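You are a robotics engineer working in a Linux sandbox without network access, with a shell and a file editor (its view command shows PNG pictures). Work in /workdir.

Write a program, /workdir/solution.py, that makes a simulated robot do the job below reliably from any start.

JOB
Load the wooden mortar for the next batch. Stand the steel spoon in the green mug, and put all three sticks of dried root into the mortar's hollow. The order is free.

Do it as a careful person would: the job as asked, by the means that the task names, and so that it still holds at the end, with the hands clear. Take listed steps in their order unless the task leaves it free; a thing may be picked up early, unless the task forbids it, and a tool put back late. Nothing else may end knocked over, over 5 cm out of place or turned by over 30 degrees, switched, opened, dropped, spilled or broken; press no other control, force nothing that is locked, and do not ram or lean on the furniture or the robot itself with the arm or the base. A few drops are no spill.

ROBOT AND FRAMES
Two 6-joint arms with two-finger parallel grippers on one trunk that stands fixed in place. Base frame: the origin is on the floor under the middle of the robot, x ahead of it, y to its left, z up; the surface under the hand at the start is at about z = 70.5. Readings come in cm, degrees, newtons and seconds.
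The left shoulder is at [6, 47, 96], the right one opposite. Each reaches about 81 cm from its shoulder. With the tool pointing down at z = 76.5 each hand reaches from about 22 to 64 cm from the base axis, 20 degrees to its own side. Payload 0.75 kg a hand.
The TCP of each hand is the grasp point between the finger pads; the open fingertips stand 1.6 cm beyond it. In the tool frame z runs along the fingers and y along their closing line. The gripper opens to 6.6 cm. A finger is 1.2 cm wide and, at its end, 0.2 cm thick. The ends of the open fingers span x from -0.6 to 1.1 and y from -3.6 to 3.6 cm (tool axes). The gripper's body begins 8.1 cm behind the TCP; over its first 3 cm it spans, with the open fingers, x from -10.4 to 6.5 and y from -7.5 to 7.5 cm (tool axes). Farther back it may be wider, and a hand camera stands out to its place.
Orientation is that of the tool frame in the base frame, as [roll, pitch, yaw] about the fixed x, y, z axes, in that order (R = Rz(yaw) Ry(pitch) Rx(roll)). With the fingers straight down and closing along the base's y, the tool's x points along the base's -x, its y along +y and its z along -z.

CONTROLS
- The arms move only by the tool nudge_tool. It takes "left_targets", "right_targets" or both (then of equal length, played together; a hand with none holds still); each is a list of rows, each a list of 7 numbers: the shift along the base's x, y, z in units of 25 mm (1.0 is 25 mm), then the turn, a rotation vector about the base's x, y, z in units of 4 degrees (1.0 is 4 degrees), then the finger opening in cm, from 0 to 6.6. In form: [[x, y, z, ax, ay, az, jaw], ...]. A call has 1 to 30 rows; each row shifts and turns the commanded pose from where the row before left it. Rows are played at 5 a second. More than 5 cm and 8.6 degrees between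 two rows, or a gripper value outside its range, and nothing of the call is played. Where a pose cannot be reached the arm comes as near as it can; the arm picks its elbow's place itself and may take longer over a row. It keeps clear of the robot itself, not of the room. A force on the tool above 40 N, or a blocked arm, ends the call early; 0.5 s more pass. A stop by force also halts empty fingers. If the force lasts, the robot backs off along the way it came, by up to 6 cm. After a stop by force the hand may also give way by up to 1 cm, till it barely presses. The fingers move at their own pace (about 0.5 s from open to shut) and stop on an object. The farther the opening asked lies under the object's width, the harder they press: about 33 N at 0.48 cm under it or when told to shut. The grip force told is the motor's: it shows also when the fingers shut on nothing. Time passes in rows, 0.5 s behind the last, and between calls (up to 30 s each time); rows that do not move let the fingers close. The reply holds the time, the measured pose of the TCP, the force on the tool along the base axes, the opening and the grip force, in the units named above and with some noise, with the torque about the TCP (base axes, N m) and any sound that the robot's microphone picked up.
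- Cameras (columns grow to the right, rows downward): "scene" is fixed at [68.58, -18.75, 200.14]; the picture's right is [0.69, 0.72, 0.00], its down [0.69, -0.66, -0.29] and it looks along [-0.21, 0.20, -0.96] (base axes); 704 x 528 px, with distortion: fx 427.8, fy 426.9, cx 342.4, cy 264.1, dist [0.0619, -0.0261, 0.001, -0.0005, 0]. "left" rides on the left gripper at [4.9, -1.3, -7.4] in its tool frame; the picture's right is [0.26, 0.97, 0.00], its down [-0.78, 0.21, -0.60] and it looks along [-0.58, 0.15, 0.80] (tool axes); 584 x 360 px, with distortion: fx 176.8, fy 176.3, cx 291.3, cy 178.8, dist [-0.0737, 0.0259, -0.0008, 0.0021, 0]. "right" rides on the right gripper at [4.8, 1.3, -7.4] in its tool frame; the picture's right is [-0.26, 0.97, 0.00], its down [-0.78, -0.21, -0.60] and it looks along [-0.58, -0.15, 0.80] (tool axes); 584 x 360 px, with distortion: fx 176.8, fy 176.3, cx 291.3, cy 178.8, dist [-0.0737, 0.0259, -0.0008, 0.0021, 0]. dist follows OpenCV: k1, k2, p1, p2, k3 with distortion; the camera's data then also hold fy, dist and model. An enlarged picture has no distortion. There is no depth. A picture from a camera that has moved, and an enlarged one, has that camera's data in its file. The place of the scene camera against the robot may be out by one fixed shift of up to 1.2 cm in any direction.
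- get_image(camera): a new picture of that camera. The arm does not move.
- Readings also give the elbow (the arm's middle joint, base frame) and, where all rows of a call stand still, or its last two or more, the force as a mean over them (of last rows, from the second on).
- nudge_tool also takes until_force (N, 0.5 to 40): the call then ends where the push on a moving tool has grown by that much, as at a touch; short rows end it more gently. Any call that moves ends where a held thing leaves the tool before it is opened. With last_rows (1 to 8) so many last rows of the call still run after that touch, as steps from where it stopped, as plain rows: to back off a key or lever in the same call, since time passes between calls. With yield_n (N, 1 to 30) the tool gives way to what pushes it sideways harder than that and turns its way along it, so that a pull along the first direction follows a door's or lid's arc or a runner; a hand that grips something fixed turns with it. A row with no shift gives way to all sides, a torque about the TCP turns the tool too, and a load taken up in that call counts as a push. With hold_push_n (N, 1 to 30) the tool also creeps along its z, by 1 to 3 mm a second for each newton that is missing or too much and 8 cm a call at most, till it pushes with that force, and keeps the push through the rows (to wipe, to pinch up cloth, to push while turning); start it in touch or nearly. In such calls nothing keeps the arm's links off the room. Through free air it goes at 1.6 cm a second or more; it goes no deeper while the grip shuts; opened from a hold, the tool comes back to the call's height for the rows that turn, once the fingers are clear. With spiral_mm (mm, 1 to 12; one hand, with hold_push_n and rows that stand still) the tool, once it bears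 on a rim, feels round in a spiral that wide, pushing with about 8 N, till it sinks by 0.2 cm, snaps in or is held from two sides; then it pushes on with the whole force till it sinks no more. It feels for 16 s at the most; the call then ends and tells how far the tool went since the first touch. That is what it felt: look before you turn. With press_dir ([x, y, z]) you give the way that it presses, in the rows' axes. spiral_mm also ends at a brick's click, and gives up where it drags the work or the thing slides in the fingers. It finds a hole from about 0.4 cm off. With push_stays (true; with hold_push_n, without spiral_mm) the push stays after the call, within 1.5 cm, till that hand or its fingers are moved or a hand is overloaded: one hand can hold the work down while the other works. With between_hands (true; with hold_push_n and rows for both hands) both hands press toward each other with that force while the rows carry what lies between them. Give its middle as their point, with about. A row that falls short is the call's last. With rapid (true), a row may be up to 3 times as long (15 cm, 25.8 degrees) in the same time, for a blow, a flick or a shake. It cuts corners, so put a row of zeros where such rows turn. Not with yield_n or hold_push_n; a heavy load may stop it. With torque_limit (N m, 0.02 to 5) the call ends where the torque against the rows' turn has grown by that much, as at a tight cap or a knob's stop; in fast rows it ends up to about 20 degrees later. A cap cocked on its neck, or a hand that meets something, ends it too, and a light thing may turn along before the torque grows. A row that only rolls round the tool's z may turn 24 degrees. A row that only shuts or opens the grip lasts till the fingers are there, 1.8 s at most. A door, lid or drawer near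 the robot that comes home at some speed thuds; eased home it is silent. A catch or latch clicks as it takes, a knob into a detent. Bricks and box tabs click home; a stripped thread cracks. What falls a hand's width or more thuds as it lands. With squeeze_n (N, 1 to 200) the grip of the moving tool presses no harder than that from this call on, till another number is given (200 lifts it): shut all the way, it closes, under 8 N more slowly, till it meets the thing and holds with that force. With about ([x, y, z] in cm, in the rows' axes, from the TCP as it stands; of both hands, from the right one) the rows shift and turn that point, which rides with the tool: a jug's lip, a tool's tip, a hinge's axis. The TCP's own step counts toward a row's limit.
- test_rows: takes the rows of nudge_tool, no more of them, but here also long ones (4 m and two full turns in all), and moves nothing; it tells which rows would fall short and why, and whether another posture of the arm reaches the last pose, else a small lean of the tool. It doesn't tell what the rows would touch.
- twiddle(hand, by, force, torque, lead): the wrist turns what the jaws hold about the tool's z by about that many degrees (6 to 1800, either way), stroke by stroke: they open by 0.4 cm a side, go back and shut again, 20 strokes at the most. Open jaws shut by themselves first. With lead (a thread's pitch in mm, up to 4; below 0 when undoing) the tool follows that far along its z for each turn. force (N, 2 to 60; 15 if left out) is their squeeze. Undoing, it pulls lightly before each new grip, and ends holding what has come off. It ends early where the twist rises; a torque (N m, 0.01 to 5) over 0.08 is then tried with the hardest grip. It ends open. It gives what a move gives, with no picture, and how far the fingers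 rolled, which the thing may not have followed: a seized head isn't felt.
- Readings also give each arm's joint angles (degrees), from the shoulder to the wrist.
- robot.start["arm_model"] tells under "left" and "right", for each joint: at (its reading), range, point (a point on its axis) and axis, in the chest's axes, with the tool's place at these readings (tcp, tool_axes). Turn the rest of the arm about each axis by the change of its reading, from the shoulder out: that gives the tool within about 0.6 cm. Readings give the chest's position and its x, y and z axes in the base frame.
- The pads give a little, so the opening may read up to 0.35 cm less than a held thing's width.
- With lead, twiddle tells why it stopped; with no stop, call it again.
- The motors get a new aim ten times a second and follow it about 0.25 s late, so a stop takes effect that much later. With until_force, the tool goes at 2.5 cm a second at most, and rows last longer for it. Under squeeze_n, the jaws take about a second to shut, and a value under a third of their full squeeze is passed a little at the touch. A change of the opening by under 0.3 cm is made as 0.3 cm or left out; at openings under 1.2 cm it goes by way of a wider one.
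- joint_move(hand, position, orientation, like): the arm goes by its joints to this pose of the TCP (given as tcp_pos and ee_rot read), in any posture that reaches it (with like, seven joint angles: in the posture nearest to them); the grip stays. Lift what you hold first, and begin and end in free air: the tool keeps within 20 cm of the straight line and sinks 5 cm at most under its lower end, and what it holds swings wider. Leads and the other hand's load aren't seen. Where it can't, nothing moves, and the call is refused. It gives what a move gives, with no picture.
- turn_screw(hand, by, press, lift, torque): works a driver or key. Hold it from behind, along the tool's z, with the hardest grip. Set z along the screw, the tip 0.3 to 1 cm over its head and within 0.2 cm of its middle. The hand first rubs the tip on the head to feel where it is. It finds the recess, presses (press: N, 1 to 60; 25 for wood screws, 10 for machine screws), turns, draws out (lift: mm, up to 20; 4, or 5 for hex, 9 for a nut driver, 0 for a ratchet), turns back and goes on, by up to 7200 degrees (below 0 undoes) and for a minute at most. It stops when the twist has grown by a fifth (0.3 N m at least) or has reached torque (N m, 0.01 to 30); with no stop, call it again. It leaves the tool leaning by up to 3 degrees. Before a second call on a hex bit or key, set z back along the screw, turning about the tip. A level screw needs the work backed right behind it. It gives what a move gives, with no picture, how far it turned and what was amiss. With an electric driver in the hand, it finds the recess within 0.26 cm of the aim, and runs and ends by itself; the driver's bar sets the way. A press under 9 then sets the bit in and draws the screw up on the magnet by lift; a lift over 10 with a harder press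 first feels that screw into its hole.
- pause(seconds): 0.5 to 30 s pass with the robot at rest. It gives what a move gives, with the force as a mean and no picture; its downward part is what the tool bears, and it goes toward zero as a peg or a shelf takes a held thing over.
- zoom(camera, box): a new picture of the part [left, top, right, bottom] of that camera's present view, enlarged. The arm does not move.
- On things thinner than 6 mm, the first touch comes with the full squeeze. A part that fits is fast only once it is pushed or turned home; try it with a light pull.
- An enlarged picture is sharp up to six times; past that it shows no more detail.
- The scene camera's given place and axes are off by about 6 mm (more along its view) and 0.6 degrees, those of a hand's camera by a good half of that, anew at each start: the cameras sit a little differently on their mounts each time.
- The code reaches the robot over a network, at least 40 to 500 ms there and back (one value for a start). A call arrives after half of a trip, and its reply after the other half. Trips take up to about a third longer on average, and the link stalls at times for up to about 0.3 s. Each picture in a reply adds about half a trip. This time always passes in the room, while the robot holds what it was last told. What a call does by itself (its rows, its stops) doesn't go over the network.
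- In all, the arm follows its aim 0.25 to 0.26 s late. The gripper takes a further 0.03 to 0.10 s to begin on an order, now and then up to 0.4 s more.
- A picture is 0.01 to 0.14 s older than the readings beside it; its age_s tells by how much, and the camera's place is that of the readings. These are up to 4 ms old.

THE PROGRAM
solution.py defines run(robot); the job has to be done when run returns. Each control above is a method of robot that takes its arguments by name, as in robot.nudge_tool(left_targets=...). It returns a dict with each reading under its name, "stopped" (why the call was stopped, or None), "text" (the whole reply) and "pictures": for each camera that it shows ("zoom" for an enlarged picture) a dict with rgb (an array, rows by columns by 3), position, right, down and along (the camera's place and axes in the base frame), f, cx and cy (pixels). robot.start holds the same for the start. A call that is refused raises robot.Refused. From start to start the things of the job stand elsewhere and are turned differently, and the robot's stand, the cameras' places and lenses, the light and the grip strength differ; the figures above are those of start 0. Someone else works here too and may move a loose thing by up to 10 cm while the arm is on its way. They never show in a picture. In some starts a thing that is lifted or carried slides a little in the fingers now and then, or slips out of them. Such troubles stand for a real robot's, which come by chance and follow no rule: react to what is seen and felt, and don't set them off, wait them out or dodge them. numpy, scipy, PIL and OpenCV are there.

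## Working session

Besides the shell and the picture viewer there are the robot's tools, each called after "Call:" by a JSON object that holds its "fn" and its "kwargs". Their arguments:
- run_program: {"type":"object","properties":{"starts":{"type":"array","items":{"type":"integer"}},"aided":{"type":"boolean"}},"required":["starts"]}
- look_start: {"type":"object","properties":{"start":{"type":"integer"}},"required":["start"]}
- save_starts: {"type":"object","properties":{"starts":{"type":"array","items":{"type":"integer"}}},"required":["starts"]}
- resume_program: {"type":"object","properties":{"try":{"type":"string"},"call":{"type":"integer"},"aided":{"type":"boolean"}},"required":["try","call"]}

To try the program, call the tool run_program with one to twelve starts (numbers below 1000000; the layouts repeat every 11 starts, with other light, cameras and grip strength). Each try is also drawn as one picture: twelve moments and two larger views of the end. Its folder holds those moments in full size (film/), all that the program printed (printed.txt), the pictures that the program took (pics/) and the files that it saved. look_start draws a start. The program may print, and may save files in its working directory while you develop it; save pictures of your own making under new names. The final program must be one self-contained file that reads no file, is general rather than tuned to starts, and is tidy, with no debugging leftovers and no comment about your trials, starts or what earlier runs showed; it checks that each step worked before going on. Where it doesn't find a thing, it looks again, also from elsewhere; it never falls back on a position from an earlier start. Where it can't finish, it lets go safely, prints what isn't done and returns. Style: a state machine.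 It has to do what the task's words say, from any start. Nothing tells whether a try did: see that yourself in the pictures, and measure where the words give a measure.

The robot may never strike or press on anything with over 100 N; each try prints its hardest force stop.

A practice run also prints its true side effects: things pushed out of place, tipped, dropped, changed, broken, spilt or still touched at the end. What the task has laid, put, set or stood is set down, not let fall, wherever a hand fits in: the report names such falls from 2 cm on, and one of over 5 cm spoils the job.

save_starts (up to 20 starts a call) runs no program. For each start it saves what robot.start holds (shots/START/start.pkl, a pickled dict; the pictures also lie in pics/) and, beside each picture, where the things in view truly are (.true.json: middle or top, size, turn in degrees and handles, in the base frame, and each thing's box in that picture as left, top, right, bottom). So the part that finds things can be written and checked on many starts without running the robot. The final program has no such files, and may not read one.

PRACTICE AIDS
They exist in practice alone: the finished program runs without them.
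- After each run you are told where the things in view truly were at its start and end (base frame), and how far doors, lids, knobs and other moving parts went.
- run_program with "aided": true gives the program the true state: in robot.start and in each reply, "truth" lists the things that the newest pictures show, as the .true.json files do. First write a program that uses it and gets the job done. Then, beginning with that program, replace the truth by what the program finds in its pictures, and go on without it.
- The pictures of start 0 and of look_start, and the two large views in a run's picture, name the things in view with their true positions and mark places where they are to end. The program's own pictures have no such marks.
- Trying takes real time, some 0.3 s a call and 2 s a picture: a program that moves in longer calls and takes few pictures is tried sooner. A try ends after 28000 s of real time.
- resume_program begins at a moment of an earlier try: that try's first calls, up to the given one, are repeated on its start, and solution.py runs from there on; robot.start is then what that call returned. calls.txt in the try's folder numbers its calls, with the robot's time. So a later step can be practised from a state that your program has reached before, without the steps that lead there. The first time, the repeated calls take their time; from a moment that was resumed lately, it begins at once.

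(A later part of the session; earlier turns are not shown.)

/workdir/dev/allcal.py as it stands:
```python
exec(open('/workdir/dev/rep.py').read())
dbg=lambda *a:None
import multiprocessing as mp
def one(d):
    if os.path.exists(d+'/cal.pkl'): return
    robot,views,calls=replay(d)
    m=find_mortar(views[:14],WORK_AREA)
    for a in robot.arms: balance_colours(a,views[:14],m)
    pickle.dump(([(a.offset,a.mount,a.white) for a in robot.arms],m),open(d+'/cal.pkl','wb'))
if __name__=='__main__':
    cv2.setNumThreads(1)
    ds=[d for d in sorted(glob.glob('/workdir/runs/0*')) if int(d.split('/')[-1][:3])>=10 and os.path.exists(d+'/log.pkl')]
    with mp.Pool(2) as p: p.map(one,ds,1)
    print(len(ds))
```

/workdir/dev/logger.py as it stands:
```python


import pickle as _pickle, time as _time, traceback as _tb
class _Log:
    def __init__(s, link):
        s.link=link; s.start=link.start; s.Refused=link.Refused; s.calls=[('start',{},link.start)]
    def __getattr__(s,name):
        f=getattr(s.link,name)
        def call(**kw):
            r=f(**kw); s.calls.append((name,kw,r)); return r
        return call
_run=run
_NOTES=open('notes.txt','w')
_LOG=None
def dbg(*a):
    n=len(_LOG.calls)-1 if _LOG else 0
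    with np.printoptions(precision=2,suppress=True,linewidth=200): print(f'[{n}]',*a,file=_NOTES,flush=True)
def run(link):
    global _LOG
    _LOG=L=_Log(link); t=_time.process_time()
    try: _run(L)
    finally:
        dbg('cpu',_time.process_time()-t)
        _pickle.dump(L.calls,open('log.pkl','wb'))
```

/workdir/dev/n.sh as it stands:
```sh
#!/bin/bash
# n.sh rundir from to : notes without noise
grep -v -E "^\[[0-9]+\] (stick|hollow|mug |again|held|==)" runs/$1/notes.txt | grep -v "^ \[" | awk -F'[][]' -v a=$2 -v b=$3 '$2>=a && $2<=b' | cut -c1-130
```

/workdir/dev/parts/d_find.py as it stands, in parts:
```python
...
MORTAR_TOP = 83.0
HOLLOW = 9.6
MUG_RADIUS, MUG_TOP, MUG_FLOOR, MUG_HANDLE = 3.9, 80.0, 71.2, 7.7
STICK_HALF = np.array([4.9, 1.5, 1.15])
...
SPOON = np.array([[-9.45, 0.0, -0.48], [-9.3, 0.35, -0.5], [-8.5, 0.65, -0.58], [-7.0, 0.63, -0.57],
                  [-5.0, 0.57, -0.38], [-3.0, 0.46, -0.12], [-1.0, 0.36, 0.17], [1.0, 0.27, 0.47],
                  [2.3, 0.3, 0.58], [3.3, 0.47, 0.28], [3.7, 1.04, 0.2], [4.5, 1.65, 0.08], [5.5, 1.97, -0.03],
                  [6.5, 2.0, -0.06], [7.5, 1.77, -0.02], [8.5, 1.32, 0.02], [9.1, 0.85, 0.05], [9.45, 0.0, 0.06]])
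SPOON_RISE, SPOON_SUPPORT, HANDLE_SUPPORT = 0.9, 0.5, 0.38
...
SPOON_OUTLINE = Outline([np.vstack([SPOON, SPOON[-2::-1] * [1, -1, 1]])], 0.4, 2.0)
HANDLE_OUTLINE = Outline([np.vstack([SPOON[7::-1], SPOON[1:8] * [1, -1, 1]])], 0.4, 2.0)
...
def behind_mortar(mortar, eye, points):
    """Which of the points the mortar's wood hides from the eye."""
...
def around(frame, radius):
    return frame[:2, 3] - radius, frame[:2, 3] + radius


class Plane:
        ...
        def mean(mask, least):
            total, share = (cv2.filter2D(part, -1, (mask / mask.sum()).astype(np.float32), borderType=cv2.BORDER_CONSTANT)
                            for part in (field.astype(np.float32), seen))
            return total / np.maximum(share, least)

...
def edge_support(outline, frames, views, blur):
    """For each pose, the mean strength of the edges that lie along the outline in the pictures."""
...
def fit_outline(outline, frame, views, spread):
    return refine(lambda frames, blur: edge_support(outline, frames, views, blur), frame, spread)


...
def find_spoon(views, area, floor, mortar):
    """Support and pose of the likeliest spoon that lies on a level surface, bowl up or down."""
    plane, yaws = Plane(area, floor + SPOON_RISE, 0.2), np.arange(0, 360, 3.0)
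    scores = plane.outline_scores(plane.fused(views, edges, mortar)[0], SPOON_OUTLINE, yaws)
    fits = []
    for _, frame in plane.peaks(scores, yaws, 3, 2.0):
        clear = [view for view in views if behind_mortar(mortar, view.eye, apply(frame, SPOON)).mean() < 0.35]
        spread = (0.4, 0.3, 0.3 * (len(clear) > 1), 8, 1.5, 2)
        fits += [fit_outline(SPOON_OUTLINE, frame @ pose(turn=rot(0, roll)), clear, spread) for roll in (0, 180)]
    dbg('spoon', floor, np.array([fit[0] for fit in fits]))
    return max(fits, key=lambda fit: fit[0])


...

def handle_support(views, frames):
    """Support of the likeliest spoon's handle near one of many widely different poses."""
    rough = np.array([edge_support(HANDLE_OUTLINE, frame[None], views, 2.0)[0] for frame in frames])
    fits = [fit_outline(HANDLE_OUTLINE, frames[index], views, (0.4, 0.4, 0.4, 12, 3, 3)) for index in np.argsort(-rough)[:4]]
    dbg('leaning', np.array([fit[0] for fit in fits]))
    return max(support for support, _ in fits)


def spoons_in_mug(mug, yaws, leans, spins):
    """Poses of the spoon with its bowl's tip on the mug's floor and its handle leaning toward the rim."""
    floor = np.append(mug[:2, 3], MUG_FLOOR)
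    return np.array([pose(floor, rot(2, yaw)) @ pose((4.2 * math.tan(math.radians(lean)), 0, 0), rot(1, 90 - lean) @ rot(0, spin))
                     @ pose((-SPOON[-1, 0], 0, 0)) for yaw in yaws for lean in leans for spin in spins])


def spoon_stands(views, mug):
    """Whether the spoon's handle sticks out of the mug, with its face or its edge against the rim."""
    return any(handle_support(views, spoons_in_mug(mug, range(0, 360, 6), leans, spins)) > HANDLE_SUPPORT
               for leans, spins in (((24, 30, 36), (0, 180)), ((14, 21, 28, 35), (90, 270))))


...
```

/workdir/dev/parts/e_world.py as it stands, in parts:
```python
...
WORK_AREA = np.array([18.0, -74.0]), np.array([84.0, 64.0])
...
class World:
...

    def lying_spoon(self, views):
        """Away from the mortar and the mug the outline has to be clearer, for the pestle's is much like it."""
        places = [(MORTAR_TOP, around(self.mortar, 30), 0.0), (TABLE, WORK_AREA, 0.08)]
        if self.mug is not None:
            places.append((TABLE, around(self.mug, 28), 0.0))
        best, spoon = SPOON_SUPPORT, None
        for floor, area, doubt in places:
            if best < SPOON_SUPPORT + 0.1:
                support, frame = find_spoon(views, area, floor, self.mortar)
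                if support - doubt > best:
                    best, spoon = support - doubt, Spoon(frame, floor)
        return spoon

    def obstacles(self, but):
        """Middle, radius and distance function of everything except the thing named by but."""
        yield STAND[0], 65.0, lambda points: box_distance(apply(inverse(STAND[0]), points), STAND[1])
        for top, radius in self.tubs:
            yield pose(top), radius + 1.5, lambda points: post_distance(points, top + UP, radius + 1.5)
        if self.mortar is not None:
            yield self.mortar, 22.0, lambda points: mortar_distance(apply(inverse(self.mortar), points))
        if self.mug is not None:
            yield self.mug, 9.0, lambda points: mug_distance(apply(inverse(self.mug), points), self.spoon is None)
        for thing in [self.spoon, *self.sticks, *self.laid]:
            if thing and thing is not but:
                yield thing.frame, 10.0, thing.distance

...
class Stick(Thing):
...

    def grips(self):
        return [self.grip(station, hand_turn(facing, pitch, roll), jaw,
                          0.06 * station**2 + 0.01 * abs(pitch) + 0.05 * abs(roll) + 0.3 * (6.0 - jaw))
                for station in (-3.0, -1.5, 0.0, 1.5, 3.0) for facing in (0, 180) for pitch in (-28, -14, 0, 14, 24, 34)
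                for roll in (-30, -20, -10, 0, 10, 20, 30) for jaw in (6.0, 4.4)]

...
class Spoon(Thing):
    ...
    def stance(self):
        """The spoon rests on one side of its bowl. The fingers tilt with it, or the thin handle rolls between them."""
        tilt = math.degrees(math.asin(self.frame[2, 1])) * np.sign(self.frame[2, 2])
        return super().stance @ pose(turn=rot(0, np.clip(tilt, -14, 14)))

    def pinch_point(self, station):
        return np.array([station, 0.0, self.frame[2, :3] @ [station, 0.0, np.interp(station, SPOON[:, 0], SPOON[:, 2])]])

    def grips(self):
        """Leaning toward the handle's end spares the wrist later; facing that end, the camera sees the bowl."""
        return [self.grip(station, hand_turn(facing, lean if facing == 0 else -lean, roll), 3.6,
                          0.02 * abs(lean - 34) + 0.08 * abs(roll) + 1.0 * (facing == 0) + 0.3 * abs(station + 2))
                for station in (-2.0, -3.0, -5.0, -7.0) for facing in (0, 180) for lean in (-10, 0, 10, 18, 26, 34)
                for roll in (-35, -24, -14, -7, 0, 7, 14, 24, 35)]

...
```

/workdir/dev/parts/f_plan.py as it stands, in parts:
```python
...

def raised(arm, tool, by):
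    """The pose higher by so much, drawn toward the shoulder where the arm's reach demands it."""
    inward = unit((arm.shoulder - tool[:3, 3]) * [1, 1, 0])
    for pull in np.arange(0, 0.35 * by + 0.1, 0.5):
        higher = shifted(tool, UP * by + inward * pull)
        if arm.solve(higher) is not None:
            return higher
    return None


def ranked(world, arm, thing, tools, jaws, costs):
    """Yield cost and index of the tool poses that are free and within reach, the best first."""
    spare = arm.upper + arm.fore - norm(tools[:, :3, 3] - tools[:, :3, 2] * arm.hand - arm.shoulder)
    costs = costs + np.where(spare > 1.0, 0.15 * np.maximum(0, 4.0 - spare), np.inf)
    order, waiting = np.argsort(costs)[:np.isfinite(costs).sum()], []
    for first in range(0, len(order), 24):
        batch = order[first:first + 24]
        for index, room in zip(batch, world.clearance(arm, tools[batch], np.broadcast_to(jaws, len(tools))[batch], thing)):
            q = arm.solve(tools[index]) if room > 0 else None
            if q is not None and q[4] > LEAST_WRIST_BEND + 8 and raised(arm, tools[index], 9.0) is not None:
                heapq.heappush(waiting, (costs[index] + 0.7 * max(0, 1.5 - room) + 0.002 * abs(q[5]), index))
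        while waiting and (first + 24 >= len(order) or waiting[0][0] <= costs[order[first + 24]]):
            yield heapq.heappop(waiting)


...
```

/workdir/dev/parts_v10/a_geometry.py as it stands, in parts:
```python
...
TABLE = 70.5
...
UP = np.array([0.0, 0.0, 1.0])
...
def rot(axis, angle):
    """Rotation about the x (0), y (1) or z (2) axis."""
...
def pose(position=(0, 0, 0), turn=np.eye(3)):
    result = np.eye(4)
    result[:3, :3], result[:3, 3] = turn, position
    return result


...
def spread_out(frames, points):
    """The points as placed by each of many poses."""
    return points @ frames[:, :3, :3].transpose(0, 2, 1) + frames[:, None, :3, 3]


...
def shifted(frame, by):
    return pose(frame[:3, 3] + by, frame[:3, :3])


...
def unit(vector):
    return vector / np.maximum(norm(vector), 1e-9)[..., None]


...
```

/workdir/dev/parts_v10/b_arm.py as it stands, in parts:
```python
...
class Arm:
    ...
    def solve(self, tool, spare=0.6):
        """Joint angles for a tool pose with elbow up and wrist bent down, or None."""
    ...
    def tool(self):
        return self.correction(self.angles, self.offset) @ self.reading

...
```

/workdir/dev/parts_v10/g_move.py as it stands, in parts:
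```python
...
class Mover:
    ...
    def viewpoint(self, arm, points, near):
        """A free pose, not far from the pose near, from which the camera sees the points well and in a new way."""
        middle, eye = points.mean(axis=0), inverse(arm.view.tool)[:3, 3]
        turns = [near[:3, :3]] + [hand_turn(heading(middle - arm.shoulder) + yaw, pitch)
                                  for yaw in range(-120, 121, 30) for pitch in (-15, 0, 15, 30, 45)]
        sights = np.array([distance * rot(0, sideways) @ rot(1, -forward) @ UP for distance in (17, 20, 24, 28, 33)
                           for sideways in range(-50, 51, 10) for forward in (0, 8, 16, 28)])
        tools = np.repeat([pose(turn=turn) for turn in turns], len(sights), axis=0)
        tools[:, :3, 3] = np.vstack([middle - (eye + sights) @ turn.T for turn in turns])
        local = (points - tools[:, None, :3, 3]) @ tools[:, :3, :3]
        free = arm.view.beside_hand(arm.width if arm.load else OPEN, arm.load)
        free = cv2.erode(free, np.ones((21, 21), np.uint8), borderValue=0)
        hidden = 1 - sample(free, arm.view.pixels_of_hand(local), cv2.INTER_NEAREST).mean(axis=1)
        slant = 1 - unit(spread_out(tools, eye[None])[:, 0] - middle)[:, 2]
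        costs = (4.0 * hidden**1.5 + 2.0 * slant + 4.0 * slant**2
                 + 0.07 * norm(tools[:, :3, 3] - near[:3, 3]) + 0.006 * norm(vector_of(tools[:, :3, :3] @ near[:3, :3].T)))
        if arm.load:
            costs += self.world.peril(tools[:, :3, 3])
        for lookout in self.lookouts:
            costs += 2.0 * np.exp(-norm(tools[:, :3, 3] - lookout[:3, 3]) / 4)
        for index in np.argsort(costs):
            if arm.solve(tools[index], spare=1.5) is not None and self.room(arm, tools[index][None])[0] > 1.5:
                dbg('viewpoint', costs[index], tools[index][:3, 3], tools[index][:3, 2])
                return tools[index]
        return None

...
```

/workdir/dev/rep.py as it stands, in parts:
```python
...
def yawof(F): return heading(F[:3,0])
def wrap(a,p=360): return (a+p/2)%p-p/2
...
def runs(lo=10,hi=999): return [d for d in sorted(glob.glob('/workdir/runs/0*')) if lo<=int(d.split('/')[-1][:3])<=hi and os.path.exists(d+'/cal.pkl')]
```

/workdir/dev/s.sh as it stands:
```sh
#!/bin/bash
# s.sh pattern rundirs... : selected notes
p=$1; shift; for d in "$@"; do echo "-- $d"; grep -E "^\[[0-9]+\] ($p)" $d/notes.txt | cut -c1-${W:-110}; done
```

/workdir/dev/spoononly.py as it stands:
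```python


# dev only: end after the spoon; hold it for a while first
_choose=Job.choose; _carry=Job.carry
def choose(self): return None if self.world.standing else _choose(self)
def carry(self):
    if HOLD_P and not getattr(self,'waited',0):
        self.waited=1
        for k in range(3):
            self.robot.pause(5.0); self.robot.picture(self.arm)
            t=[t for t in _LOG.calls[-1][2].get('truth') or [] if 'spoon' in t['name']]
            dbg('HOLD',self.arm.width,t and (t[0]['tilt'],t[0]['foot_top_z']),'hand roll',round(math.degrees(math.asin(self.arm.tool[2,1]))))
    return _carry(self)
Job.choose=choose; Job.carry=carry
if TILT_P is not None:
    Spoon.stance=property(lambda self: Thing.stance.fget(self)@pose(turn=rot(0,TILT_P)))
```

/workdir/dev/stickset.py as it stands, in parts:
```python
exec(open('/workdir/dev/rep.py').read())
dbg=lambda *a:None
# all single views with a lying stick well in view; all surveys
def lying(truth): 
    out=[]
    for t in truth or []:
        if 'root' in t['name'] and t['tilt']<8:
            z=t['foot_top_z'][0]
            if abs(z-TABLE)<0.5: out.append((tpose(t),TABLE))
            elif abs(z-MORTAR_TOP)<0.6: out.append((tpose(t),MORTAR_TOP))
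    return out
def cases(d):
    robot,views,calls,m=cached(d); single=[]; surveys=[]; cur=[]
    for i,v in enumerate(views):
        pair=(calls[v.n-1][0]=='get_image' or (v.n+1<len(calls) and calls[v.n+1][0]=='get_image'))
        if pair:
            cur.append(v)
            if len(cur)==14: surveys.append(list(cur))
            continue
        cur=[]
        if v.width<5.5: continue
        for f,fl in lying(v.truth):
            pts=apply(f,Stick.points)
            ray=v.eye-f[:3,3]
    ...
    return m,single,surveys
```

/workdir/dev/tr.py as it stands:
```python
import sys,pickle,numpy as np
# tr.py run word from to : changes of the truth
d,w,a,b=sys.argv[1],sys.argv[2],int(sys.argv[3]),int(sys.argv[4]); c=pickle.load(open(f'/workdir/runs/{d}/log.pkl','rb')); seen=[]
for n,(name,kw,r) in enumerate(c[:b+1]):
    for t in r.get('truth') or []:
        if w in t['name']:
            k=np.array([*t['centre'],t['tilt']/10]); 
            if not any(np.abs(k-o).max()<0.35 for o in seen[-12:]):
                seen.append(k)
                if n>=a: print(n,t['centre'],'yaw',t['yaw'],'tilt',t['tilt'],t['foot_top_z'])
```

Call:
{"fn": "run_program", "kwargs": {"starts": [41,48,56,60,61,65], "aided": true}}

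```text
start 41: the program ran to its end; ended at 636 s after 300 calls; force stops 0; side effects: none; picture: runs/018_start41/film.png
truly, at the start (base frame, cm): steel spoon middle [51.1, -3.6, 83.8], turned -5.0 degrees; mug middle [45.0, -38.4, 75.2], turned 84.0 degrees; phone stand middle [81.8, 81.5, 89.5], turned -80.0 degrees; stick of dried root middle [37.1, 19.2, 71.6], turned 69.0 degrees; wooden mortar middle [40.9, -12.1, 76.7], turned -5.0 degrees; stick of dried root middle [46.5, 25.8, 71.7], turned -140.0 degrees; stick of dried root middle [43.0, 40.9, 71.6], turned -105.0 degrees; blue pail middle [68.3, 45.3, 80.4], turned -90.0 degrees; white dosing cup middle [73.2, 41.4, 74.1], turned -90.0 degrees
truly, at the end (base frame, cm): steel spoon middle [48.0, -15.6, 80.7], turned -23.0 degrees; mug middle [45.0, -38.4, 75.2], turned 84.0 degrees; phone stand middle [81.8, 81.5, 89.5], turned -80.0 degrees; stick of dried root middle [39.0, -9.5, 77.0], turned 41.0 degrees; wooden mortar middle [40.9, -12.1, 76.7], turned -5.0 degrees; stick of dried root middle [42.4, -13.7, 77.1], turned 48.0 degrees; stick of dried root middle [40.9, -12.0, 75.9], turned 49.0 degrees; blue pail middle [68.3, 45.3, 80.4], turned -90.0 degrees
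truly, parts that move: bristles of the flat brush turns from -45 (shut) to 45 (open) degrees: 1.3 at the start, 1.3 to 1.3 on the way, 1.3 at the end
solution.py:1607: SyntaxWarning: "is not" with 'int' literal. Did you mean "!="?
  if -12 is not None:
carry: stopped in row 10 (right hand): the held thing left the tool; the commanded pose is now the measured one
grasp: stopped in row 5 (left hand): the held thing left the tool; the commanded pose is now the measured one
approach: the spoon is no longer where it was
Not done: the spoon does not stand in the mug

start 48: the program ran to its end; ended at 78 s after 48 calls; force stops 0; side effects: none; picture: runs/018_start48/film.png
truly, at the start (base frame, cm): steel spoon middle [51.3, -16.4, 83.8], turned -80.0 degrees; mug middle [46.6, -43.5, 75.2], turned 62.0 degrees; phone stand middle [81.0, 73.0, 89.5], turned -10.0 degrees; stick of dried root middle [38.8, 26.5, 71.6], turned 29.0 degrees; wooden mortar middle [40.4, -8.6, 76.7], turned -80.0 degrees; stick of dried root middle [47.1, 24.0, 71.7], turned -90.0 degrees; stick of dried root middle [43.3, 42.1, 71.6], turned 104.0 degrees
truly, at the end (base frame, cm): steel spoon middle [46.2, -42.4, 78.8], turned -88.0 degrees; mug middle [46.6, -43.5, 75.2], turned 62.0 degrees; phone stand middle [81.0, 73.0, 89.5], turned -10.0 degrees; stick of dried root middle [38.8, 26.5, 71.6], turned 29.0 degrees; wooden mortar middle [40.4, -8.6, 76.7], turned -80.0 degrees; stick of dried root middle [47.1, 24.0, 71.7], turned -90.0 degrees; stick of dried root middle [43.3, 42.1, 71.6], turned 104.0 degrees; flat brush middle [63.5, -42.5, 71.3], turned -62.0 degrees; bristles of the flat brush middle [69.0, -53.0, 71.3], turned to 1.3 degrees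 (shut -45.0, open 45.0); blue pail middle [68.3, 45.3, 80.4], turned -90.0 degrees
truly, parts that move: bristles of the flat brush turns from -45 (shut) to 45 (open) degrees: 1.3 at the start, 1.3 to 1.3 on the way, 1.3 at the end
solution.py:1607: SyntaxWarning: "is not" with 'int' literal. Did you mean "!="?
  if -12 is not None:
Not done: only 0 of the sticks are in the hollow

start 56: the program ran to its end; ended at 74 s after 48 calls; force stops 0; side effects: none; picture: runs/018_start56/film.png
truly, at the start (base frame, cm): steel spoon middle [43.3, -22.1, 83.8], turned -133.0 degrees; mug middle [38.7, -42.8, 75.2], turned -103.0 degrees; phone stand middle [83.9, 78.5, 89.5], turned -5.0 degrees; stick of dried root middle [37.6, 25.9, 71.6], turned 129.0 degrees; wooden mortar middle [42.9, -8.7, 76.7], turned -133.0 degrees; stick of dried root middle [47.3, 28.2, 71.7], turned 61.0 degrees; stick of dried root middle [39.3, 36.9, 71.6], turned -179.0 degrees
truly, at the end (base frame, cm): steel spoon middle [40.5, -38.7, 78.8], turned -113.0 degrees; mug middle [38.7, -42.8, 75.2], turned -103.0 degrees; phone stand middle [83.9, 78.5, 89.5], turned -5.0 degrees; stick of dried root middle [37.6, 25.9, 71.6], turned 129.0 degrees; wooden mortar middle [42.9, -8.7, 76.7], turned -133.0 degrees; stick of dried root middle [47.3, 28.2, 71.7], turned 61.0 degrees; stick of dried root middle [39.3, 36.9, 71.6], turned -179.0 degrees; flat brush middle [63.5, -42.5, 71.3], turned -62.0 degrees; bristles of the flat brush middle [69.0, -53.0, 71.3], turned to 1.3 degrees (shut -45.0, open 45.0); blue pail middle [68.3, 45.3, 80.4], turned -90.0 degrees
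truly, parts that move: bristles of the flat brush turns from -45 (shut) to 45 (open) degrees: 1.3 at the start, 1.3 to 1.3 on the way, 1.3 at the end
solution.py:1607: SyntaxWarning: "is not" with 'int' literal. Did you mean "!="?
  if -12 is not None:
Not done: only 0 of the sticks are in the hollow

start 60: the program ran to its end; ended at 80 s after 47 calls; force stops 0; side effects: none; picture: runs/018_start60/film.png
truly, at the start (base frame, cm): steel spoon middle [49.8, -13.6, 83.8], turned -8.0 degrees; mug middle [44.9, -51.3, 75.2], turned -141.0 degrees; phone stand middle [83.3, 66.4, 89.5], turned -21.0 degrees; stick of dried root middle [39.1, 14.6, 71.6], turned -53.0 degrees; wooden mortar middle [39.0, -21.4, 76.7], turned -9.0 degrees; stick of dried root middle [50.3, 14.1, 71.7], turned 89.0 degrees; stick of dried root middle [46.5, 27.3, 71.6], turned 70.0 degrees
truly, at the end (base frame, cm): steel spoon middle [46.2, -53.0, 78.9], turned 74.0 degrees; mug middle [44.9, -51.3, 75.2], turned -141.0 degrees; phone stand middle [83.3, 66.4, 89.5], turned -21.0 degrees; stick of dried root middle [39.1, 14.6, 71.6], turned -53.0 degrees; wooden mortar middle [39.0, -21.4, 76.7], turned -9.0 degrees; stick of dried root middle [50.3, 14.1, 71.7], turned 89.0 degrees; stick of dried root middle [46.5, 27.3, 71.6], turned 70.0 degrees; flat brush middle [63.5, -52.5, 71.3], turned -62.0 degrees; bristles of the flat brush middle [69.0, -63.0, 71.3], turned to 1.3 degrees (shut -45.0, open 45.0); blue pail middle [68.3, 35.3, 80.4], turned -90.0 degrees
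truly, parts that move: bristles of the flat brush turns from -45 (shut) to 45 (open) degrees: 1.3 at the start, 1.3 to 1.3 on the way, 1.3 at the end
solution.py:1607: SyntaxWarning: "is not" with 'int' literal. Did you mean "!="?
  if -12 is not None:
Not done: only 0 of the sticks are in the hollow

start 61: the program ran to its end; ended at 86 s after 43 calls; force stops 0; side effects: none; picture: runs/018_start61/film.png
truly, at the start (base frame, cm): steel spoon middle [53.7, -18.8, 83.8], turned -85.0 degrees; mug middle [45.0, -37.6, 75.2], turned 7.0 degrees; phone stand middle [95.2, 63.9, 89.5], turned 139.0 degrees; stick of dried root middle [36.6, 14.0, 71.6], turned -10.0 degrees; wooden mortar middle [43.6, -10.1, 76.7], turned -85.0 degrees; stick of dried root middle [47.0, 14.0, 71.7], turned -90.0 degrees; stick of dried root middle [35.7, 33.7, 71.6], turned 78.0 degrees
truly, at the end (base frame, cm): steel spoon middle [43.0, -35.2, 78.8], turned -83.0 degrees; mug middle [45.0, -37.6, 75.2], turned 7.0 degrees; phone stand middle [95.2, 63.9, 89.5], turned 139.0 degrees; stick of dried root middle [36.6, 14.0, 71.6], turned -10.0 degrees; wooden mortar middle [43.6, -10.1, 76.7], turned -85.0 degrees; stick of dried root middle [47.0, 14.0, 71.7], turned -90.0 degrees; stick of dried root middle [35.7, 33.7, 71.6], turned 78.0 degrees; flat brush middle [63.5, -52.5, 71.3], turned -62.0 degrees; blue pail middle [68.3, 35.3, 80.4], turned -90.0 degrees
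truly, parts that move: bristles of the flat brush turns from -45 (shut) to 45 (open) degrees: 1.3 at the start, 1.3 to 1.3 on the way, 1.3 at the end
solution.py:1607: SyntaxWarning: "is not" with 'int' literal. Did you mean "!="?
  if -12 is not None:
Not done: only 0 of the sticks are in the hollow

start 65: the program ran to its end; ended at 973 s after 466 calls; force stops 2, the hardest at 40 N; side effects: none; picture: runs/018_start65/film.png
truly, at the start (base frame, cm): steel spoon middle [44.2, -14.2, 83.8], turned -88.0 degrees; mug middle [34.3, -44.0, 75.2], turned -65.0 degrees; phone stand middle [88.2, 56.9, 89.5], turned -143.0 degrees; stick of dried root middle [30.0, 23.2, 71.6], turned 63.0 degrees; wooden mortar middle [34.5, -5.1, 76.7], turned -88.0 degrees; stick of dried root middle [44.1, 25.0, 71.7], turned -75.0 degrees; stick of dried root middle [38.6, 33.3, 71.6], turned 1.0 degrees
truly, at the end (base frame, cm): steel spoon middle [48.7, -7.5, 71.4], turned -90.0 degrees; mug middle [34.3, -44.0, 75.2], turned -65.0 degrees; phone stand middle [88.2, 56.9, 89.5], turned -143.0 degrees; stick of dried root middle [36.8, -3.6, 78.1], turned 155.0 degrees; wooden mortar middle [34.5, -5.1, 76.7], turned -88.0 degrees; stick of dried root middle [33.7, -6.1, 76.3], turned -40.0 degrees; stick of dried root middle [35.5, -3.8, 76.1], turned -37.0 degrees; blue pail middle [63.3, 45.3, 80.4], turned -90.0 degrees; white dosing cup middle [68.2, 41.4, 74.1], turned -90.0 degrees
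truly, parts that move: bristles of the flat brush turns from -45 (shut) to 45 (open) degrees: 1.3 at the start, 1.3 to 1.3 on the way, 1.3 at the end; upper pole of the phone stand slides from 0 (shut) to 200 (open) mm: -0 at the start, -0 to -0 on the way, -0 at the end; tilting head of the phone stand turns from -40 (shut) to 60 (open) degrees: 0 at the start, 0 to 0 on the way, 0 at the end
solution.py:1607: SyntaxWarning: "is not" with 'int' literal. Did you mean "!="?
  if -12 is not None:
level: stopped in row 4 (right hand): the force on the tool passed its limit at 40 N (the readings are from after the stop); the commanded pose is now the measured one
level: stopped in row 5 (right hand): the force on the tool passed its limit at 40 N (the readings are from after the stop); the commanded pose is now the measured one
level: the right arm cannot move on in a straight line
approach: the spoon is no longer where it was
approach: the spoon is no longer where it was
approach: the spoon is no longer where it was
approach: the spoon is no longer where it was
approach: the spoon is no longer where it was
grasp: the spoon is no longer where it was
approach: the spoon is no longer where it was
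approach: the spoon is no longer where it was
approach: the spoon is no longer where it was
approach: the spoon is no longer where it was
approach: the spoon is no longer where it was
Not done: the spoon does not stand in the mug
```

```bash
cd /workdir; W=90 dev/s.sh "== level|width|rim" runs/018_start{48,56,60,61}; dev/n.sh 018_start65 27 48 | cut -c1-120; python3 dev/tr.py 018_start65 spoon 20 70;  dev/n.sh 018_start41 27 36 | cut -c1-120; python3 dev/tr.py 018_start41 spoon 20 300
```

```text
-- runs/018_start48
[30] width 0.16 [-5.2 -4.   2.2] [0.38 0.35 0.01]
[31] == level
[43] rim 0.7323641075180095 0.5625 [-0.07  0.37  0.15]
-- runs/018_start56
[30] width 0.17 [-4.1 -2.6  4.7] [ 0.17 -0.09 -0.  ]
[31] == level
[43] rim 0.842046152044609 0.6875 [-0.25 -0.02  0.06]
-- runs/018_start60
[30] width 0.14 [0.2 0.7 6.4] [-0.1   0.03 -0.16]
[31] == level
[42] rim 0.8705172220829551 0.625 [-0.26 -0.02  0.1 ]
-- runs/018_start61
[29] width 0.73 [-11.3  -7.6   3.8] [ 0.1  -0.02  0.1 ]
[38] rim 0.8120473375724705 0.7083333333333334 [-0.07 -0.03  0.16]
[27] straight right [-0.03  0.05 -0.12] [-0.1  -0.04  0.1 ] F [5.3 5.  6.5] 3.6
[28] straight right [ 0.07  0.07 -0.1 ] [0.1  0.19 0.01] F [6.  4.8 8.1] 3.6
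[30] width 0.17 [-18.3 -19.    2.9] [ 0.16  0.02 -0.02]
[31] straight right [ 0.01 -0.07  1.08] [ 0.33 -0.78 -0.24] F [ 1.5  1.9 -7.8] 0.17
[32] straight right [-0.25 -0.17  0.09] [-0.07  0.09 -0.02] F [-5.4 -5.4 -9.5] 0.17
[33] travel right [ 0.06  0.08 -0.57] [ 0.2   0.18 -0.15] 0.17
[34] TROUBLE stopped in row 4 (right hand): the force on the tool passed its limit at 40 N (the readings are from after 
[36] straight right [-0.   -0.02 -0.43] [ 0.   0.1 -0.1] F [-25.  -24.2  -6.7] 0.17
[37] straight right [0.02 0.07 0.25] [ 0.13 -0.19  0.18] F [-22.3 -21.8  -7.1] 0.17
[38] travel right [-0.03 -0.02 -0.32] [ 0.02 -0.04  0.07] 0.17
[39] TROUBLE stopped in row 5 (right hand): the force on the tool passed its limit at 40 N (the readings are from after 
[41] straight right [ 0.05  0.01 -0.26] [0.03 0.01 0.04] F [-25.1 -25.   -7.1] 0.17
[41] TROUBLE the right arm cannot move on in a straight line
[43] straight right [ 0.    0.03 -0.04] [ 0.12 -0.18 -0.  ] F [-23.2 -22.4  -6.2] 0.17
[44] travel right [0.18 0.1  0.59] [ 0.34 -0.61  0.41] 0.17
[45] straight right [-0.08  0.11 -0.75] [-0.27  0.66  0.04] F [3.3 2.3 5.4] 0.17
[47] straight right [-0.08 -0.28 -0.21] [-0.13  0.12  0.  ] F [-25.5 -24.9  -3.2] 3.17
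[48] straight right [-0.14 -0.17  0.82] [ 0.39 -0.53 -0.16] F [-1.9 -2.8 -9.7] 6.58
30 [44.2, -14.1, 84.2] yaw -77.0 tilt 79 [81.1, 87.3]
31 [44.2, -14.1, 87.1] yaw -77.0 tilt 78 [84.2, 90.0]
32 [44.0, -14.2, 93.4] yaw -78.0 tilt 78 [90.9, 95.9]
34 [44.2, -14.2, 91.6] yaw -79.0 tilt 80 [89.3, 93.9]
36 [44.2, -14.2, 92.5] yaw -80.0 tilt 81 [89.3, 95.7]
39 [44.1, -14.1, 89.5] yaw -82.0 tilt 82 [85.0, 94.0]
44 [43.9, -14.1, 86.7] yaw -83.0 tilt 82 [82.1, 91.2]
45 [44.3, -14.2, 84.6] yaw -78.0 tilt 80 [82.0, 87.2]
46 [46.0, -13.9, 83.3] yaw -43.0 tilt 40 [76.6, 89.9]
47 [48.7, -7.5, 71.4] yaw -90.0 tilt 15 [70.0, 72.8]
[27] seen [ 0.02 -0.05 -0.01] [-0.02  0.01 -0.01]
[28] straight right [-0.06  0.07 -0.16] [-0.47  0.3  -0.16] F [2.1 4.  5.5] 3.6
[29] straight right [ 0.08  0.09 -0.01] [ 0.24 -0.14 -0.17] F [0.2 0.4 5.9] 3.6
[31] width 0.77 [-1.8 -1.4  6.7] [ 0.1   0.03 -0.02]
[32] straight right [-0.02 -0.06  1.21] [ 0.87 -0.67  0.04] F [ 3.5  3.9 -8.5] 0.77
[32] goal 0.21935628656046524 [ 46.75 -39.91  83.2 ] [ 0.44  0.48 -0.76]
[32] viewpoint 1.2841905817144623 [ 51.64 -45.15  90.51] [-0.2  -0.17 -0.97]
[33] TROUBLE stopped in row 10 (right hand): the held thing left the tool; the commanded pose is now the measured one
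[35] travel right [-0.38 -0.19 -0.44] [ 1.21 -1.37  0.34] 6.6
32 [51.1, -3.8, 86.5] yaw -2.0 tilt 17 [85.0, 88.0]
33 [48.0, -15.5, 80.8] yaw -25.0 tilt 38 [74.2, 87.4]
```

```bash
cd /workdir; OMP_NUM_THREADS=1 python3 dev/allcal.py; python3 - <<'E'
p='dev/parts/d_find.py'; s=open(p).read()
old=s[s.index("def handle_support("):s.index("def spoons_in_mug(")]
new='''def likeliest(outline, views, groups):
    """Support and pose of the best fit near any of many poses; those within a group are turned alike."""
    frames = np.concatenate(groups)
    rough = np.concatenate([edge_support(outline, group, views, 2.0) for group in groups])
    fits = [fit_outline(outline, frames[index], views, (0.4, 0.4, 0.4, 12, 3, 3)) for index in np.argsort(-rough)[:4]]
    dbg('leaning', np.array([fit[0] for fit in fits]))
    return max(fits, key=lambda fit: fit[0])


def find_tipped_spoon(views, mortar):
    """Support and pose of the likeliest spoon that has one end in the hollow and leans on its rim."""
    groups, turns = [], [pose(turn=rot(2, end) @ rot(0, face)) for end in (0, 180) for face in (0, 180)]
    for slope in range(22, 50, 5):
        sine, cosine = math.sin(math.radians(slope)), math.cos(math.radians(slope))
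        rims = [(math.sqrt(HOLLOW**2 - y**2), y, 0.3) for y in np.arange(-6.0, 6.1, 0.5)]
        frames = np.array([pose(rim, rot(1, -slope)) @ pose((SPOON[-1, 0] - min(2 * rim[0] * cosine, HOLLOW_DEPTH / sine), 0, 0))
                           for rim in rims])
        groups += [mortar @ pose(turn=rot(2, yaw)) @ frames @ turn for yaw in range(0, 360, 5) for turn in turns]
    return likeliest(SPOON_OUTLINE, sorted(views, key=lambda view: unit(mortar[:3, 3] - view.eye)[2])[:6], groups)


'''
s=s.replace(old,new).replace("HOLLOW = 9.6\n","HOLLOW, HOLLOW_DEPTH = 9.6, 8.3\n")
s=s.replace("""    return any(handle_support(views, spoons_in_mug(mug, range(0, 360, 6), leans, spins)) > HANDLE_SUPPORT
""","""    return any(likeliest(HANDLE_OUTLINE, views, spoons_in_mug(mug, range(0, 360, 6), leans, spins)[:, None])[0] > HANDLE_SUPPORT
""")
open(p,'w').write(s)
E
cat > dev/t19.py <<'E'
exec(open('/workdir/dev/stickset.py').read())
for d,ks in(('018_start41',(0,1,2,-1)),('013_start63',(1,2,3)),('012_start45',(1,)),('018_start65',(1,-1))):
    m,single,surveys=cases(d)
    for k in ks:
        if k>=len(surveys): continue
        vs=surveys[k]; T=[t for v in vs for t in v.truth if 'spoon' in t['name']][-1]; t=time.time()
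        s,F=find_tipped_spoon(vs,m)
        print(d,k,'sup %.2f'%s,F[:3,3],'yaw %.0f tilt %.0f'%(yawof(F),math.degrees(math.acos(F[2,2]))),'| true',T['centre'],T['yaw'],T['tilt'],'t %.1f'%(time.time()-t))
E
python3 dev/t19.py
```

```text
53
018_start41 0 sup 0.18 [ 49.01 -13.55  81.37] yaw 47 tilt 32 | true [51.1, -3.6, 83.8] -5.0 17 t 1.8
018_start41 1 sup 0.69 [ 48.09 -15.68  80.99] yaw -25 tilt 40 | true [48.0, -15.5, 80.8] -25.0 38 t 1.8
018_start41 2 sup 0.64 [ 48.18 -15.76  80.96] yaw -23 tilt 41 | true [48.0, -15.6, 80.8] -24.0 39 t 1.9
018_start41 -1 sup 0.57 [ 48.2  -15.78  80.92] yaw -22 tilt 42 | true [48.0, -15.6, 80.7] -23.0 40 t 1.8
013_start63 1 sup 0.40 [ 51.05 -10.92  82.68] yaw -27 tilt 40 | true [51.5, -10.8, 83.0] -18.0 12 t 1.8
013_start63 2 sup 0.42 [ 51.06 -10.86  82.45] yaw -31 tilt 135 | true [51.4, -10.8, 83.0] -20.0 16 t 1.8
013_start63 3 sup 0.37 [48.58 -9.42 81.35] yaw 146 tilt 42 | true [50.8, -10.9, 82.8] -44.0 20 t 1.8
012_start45 1 sup 0.34 [ 39.37 -14.75  80.62] yaw 107 tilt 140 | true [39.7, -38.4, 78.8] -96.0 55 t 1.7
018_start65 1 sup 0.20 [ 34.85 -12.57  81.82] yaw -46 tilt 149 | true [48.7, -7.5, 71.4] -90.0 17 t 1.6
018_start65 -1 sup 0.38 [33.22 -3.69 80.22] yaw -10 tilt 158 | true [48.7, -7.5, 71.4] -90.0 17 t 1.6
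```

```bash
cd /workdir; python3 - <<'E'
p='dev/parts/e_world.py'; s=open(p).read()
old=s[s.index("    def lying_spoon("):s.index("    def obstacles(")]
new='''    def spoon_candidates(self, views):
        """Support, pose and floor of what may be the spoon. Far from the mug the pestle may pass for it."""
        yield *find_spoon(views, around(self.mortar, 30), MORTAR_TOP, self.mortar), MORTAR_TOP
        yield *find_tipped_spoon(views, self.mortar), MORTAR_TOP
        if self.mug is not None:
            yield *find_spoon(views, around(self.mug, 28), TABLE, self.mortar), TABLE
        support, frame = find_spoon(views, WORK_AREA, TABLE, self.mortar)
        yield support - 0.08, frame, TABLE

    def lying_spoon(self, views):
        best, spoon = SPOON_SUPPORT, None
        for support, frame, floor in self.spoon_candidates(views):
            if support > best:
                best, spoon = support, Spoon(frame, min(floor, frame[2, 3] - SPOON_RISE))
            if best > SPOON_SUPPORT + 0.1:
                break
        return spoon

'''
s=s.replace(old,new)
old=s[s.index("        \"\"\"The spoon rests on one side of its bowl."):s.index("    def grips(self):\n        \"\"\"Leaning")]
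new='''        """The spoon rests on one side of its bowl. The fingers tilt with it, or the thin handle rolls between them."""
        return self.frame @ pose(turn=rot(0, 180 * (self.frame[2, 2] < 0)))

    def pinch_point(self, station):
        return np.array([station, 0.0, np.sign(self.frame[2, 2]) * np.interp(station, SPOON[:, 0], SPOON[:, 2])])

'''
s=s.replace(old,new); open(p,'w').write(s)

p='dev/parts/f_plan.py'; s=open(p).read()
old=s[s.index("def raised("):s.index("def ranked(")]
new='''def raised(arm, tool, by):
    """The pose higher by so much, drawn toward the shoulder near the end of the reach, where friction feels like a blow."""
    inward = unit((arm.shoulder - tool[:3, 3]) * [1, 1, 0])
    poses = [shifted(tool, UP * by + inward * pull) for pull in np.arange(0, 0.35 * by + 0.1, 0.5)]
    easy = (higher for higher in poses if arm.solve(higher, spare=min(2.5, 0.3 * by)) is not None)
    return next(easy, poses[-1] if arm.solve(poses[-1]) is not None else None)


'''
s=s.replace(old,new); open(p,'w').write(s)

p='dev/parts/g_move.py'; s=open(p).read()
s=s.replace("""        slant = 1 - unit(spread_out(tools, eye[None])[:, 0] - middle)[:, 2]
""","""        eyes = spread_out(tools, eye[None])
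        hidden += behind_mortar(self.world.mortar, eyes, (points + 2 * middle) / 3).mean(axis=1)
        slant = 1 - unit(eyes[:, 0] - middle)[:, 2]
""").replace("arm.solve(tools[index], spare=1.5)","arm.solve(tools[index], spare=2.0)")
open(p,'w').write(s)
p='dev/parts/d_find.py'; s=open(p).read()
s=s.replace("spread = (0.4, 0.3, 0.3 * (len(clear) > 1), 8, 1.5, 2)","spread = (0.4, 0.3, 0.4, 8, 4, 2) if len(clear) > 1 else (0.4, 0.3, 0, 8, 0, 2)")
open(p,'w').write(s)
E
cat > dev/t20.py <<'E'
exec(open('/workdir/dev/stickset.py').read())
import multiprocessing as mp
def one(a):
    d,k=a; m,single,surveys=cases(d); vs=surveys[k]; T=[t for v in vs for t in v.truth if 'spoon' in t['name']][-1]
    s,F=find_spoon(vs,around(m,30),MORTAR_TOP,m)
    return d[-11:],k,round(s,2),F[:3,3]-T['centre'],round(wrap(yawof(F)-T['yaw'])),round(math.degrees(math.asin(F[2,0])),1),round(math.degrees(math.asin(F[2,1]))),F[2,2]>0,T['tilt']
if __name__=='__main__':
    cv2.setNumThreads(1)
    with mp.Pool(2) as p: R=p.map(one,[(d,0) for d in runs(11,14)]+[('013_start63',k) for k in(1,2,3)],1)
    A=R[:-3]; print('sup',np.percentile([r[2] for r in A],[0,10,50]),'dz',np.percentile([r[3][2] for r in A],[0,10,50,90,100]),'pitch',np.percentile([r[5] for r in A],[0,10,50,90,100]),'roll',np.percentile([r[6] for r in A],[0,10,50,90,100]),'up',np.mean([r[7] for r in A]))
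    for r in R[-3:]: print(*r)
E
time python3 dev/t20.py
```

```text
sup [0.61 0.62 0.67] dz [-0.38  0.06  0.2   0.31  0.39] pitch [-0.3   1.1   1.85  2.6   4.2 ] roll [-13.   0.  11.  13.  14.] up 0.9722222222222222
013_start63 1 0.71 [ 0.27 -0.37  0.24] 0 9.4 5 True 12
013_start63 2 0.7 [ 0.38 -0.41  0.2 ] -1 10.7 8 True 16
013_start63 3 0.66 [ 0.23 -0.45  0.17] -1 12.3 13 True 20
real	0m30.160s
user	0m54.572s
sys	0m3.888s
```

```bash
cd /workdir; cat > dev/bsab2.sh <<'E'
#!/bin/bash
# spoon only, with own drops: bsab2.sh spoonP most seed
cd /workdir; (cat dev/parts/*.py dev/logger.py; sed "s/HOLD_P/0/;s/TILT_P/None/g" dev/spoononly.py; sed "s/SPOON_P/$1/;s/STICK_P/0/;s/MOST_P/$2/;s/SEED_P/$3/" dev/sabotage.py) > solution.py; python3 -m py_compile solution.py && wc -l solution.py
E
chmod +x dev/bsab2.sh; dev/bsab2.sh 0.07 1 5
```

```text
1656 solution.py
```

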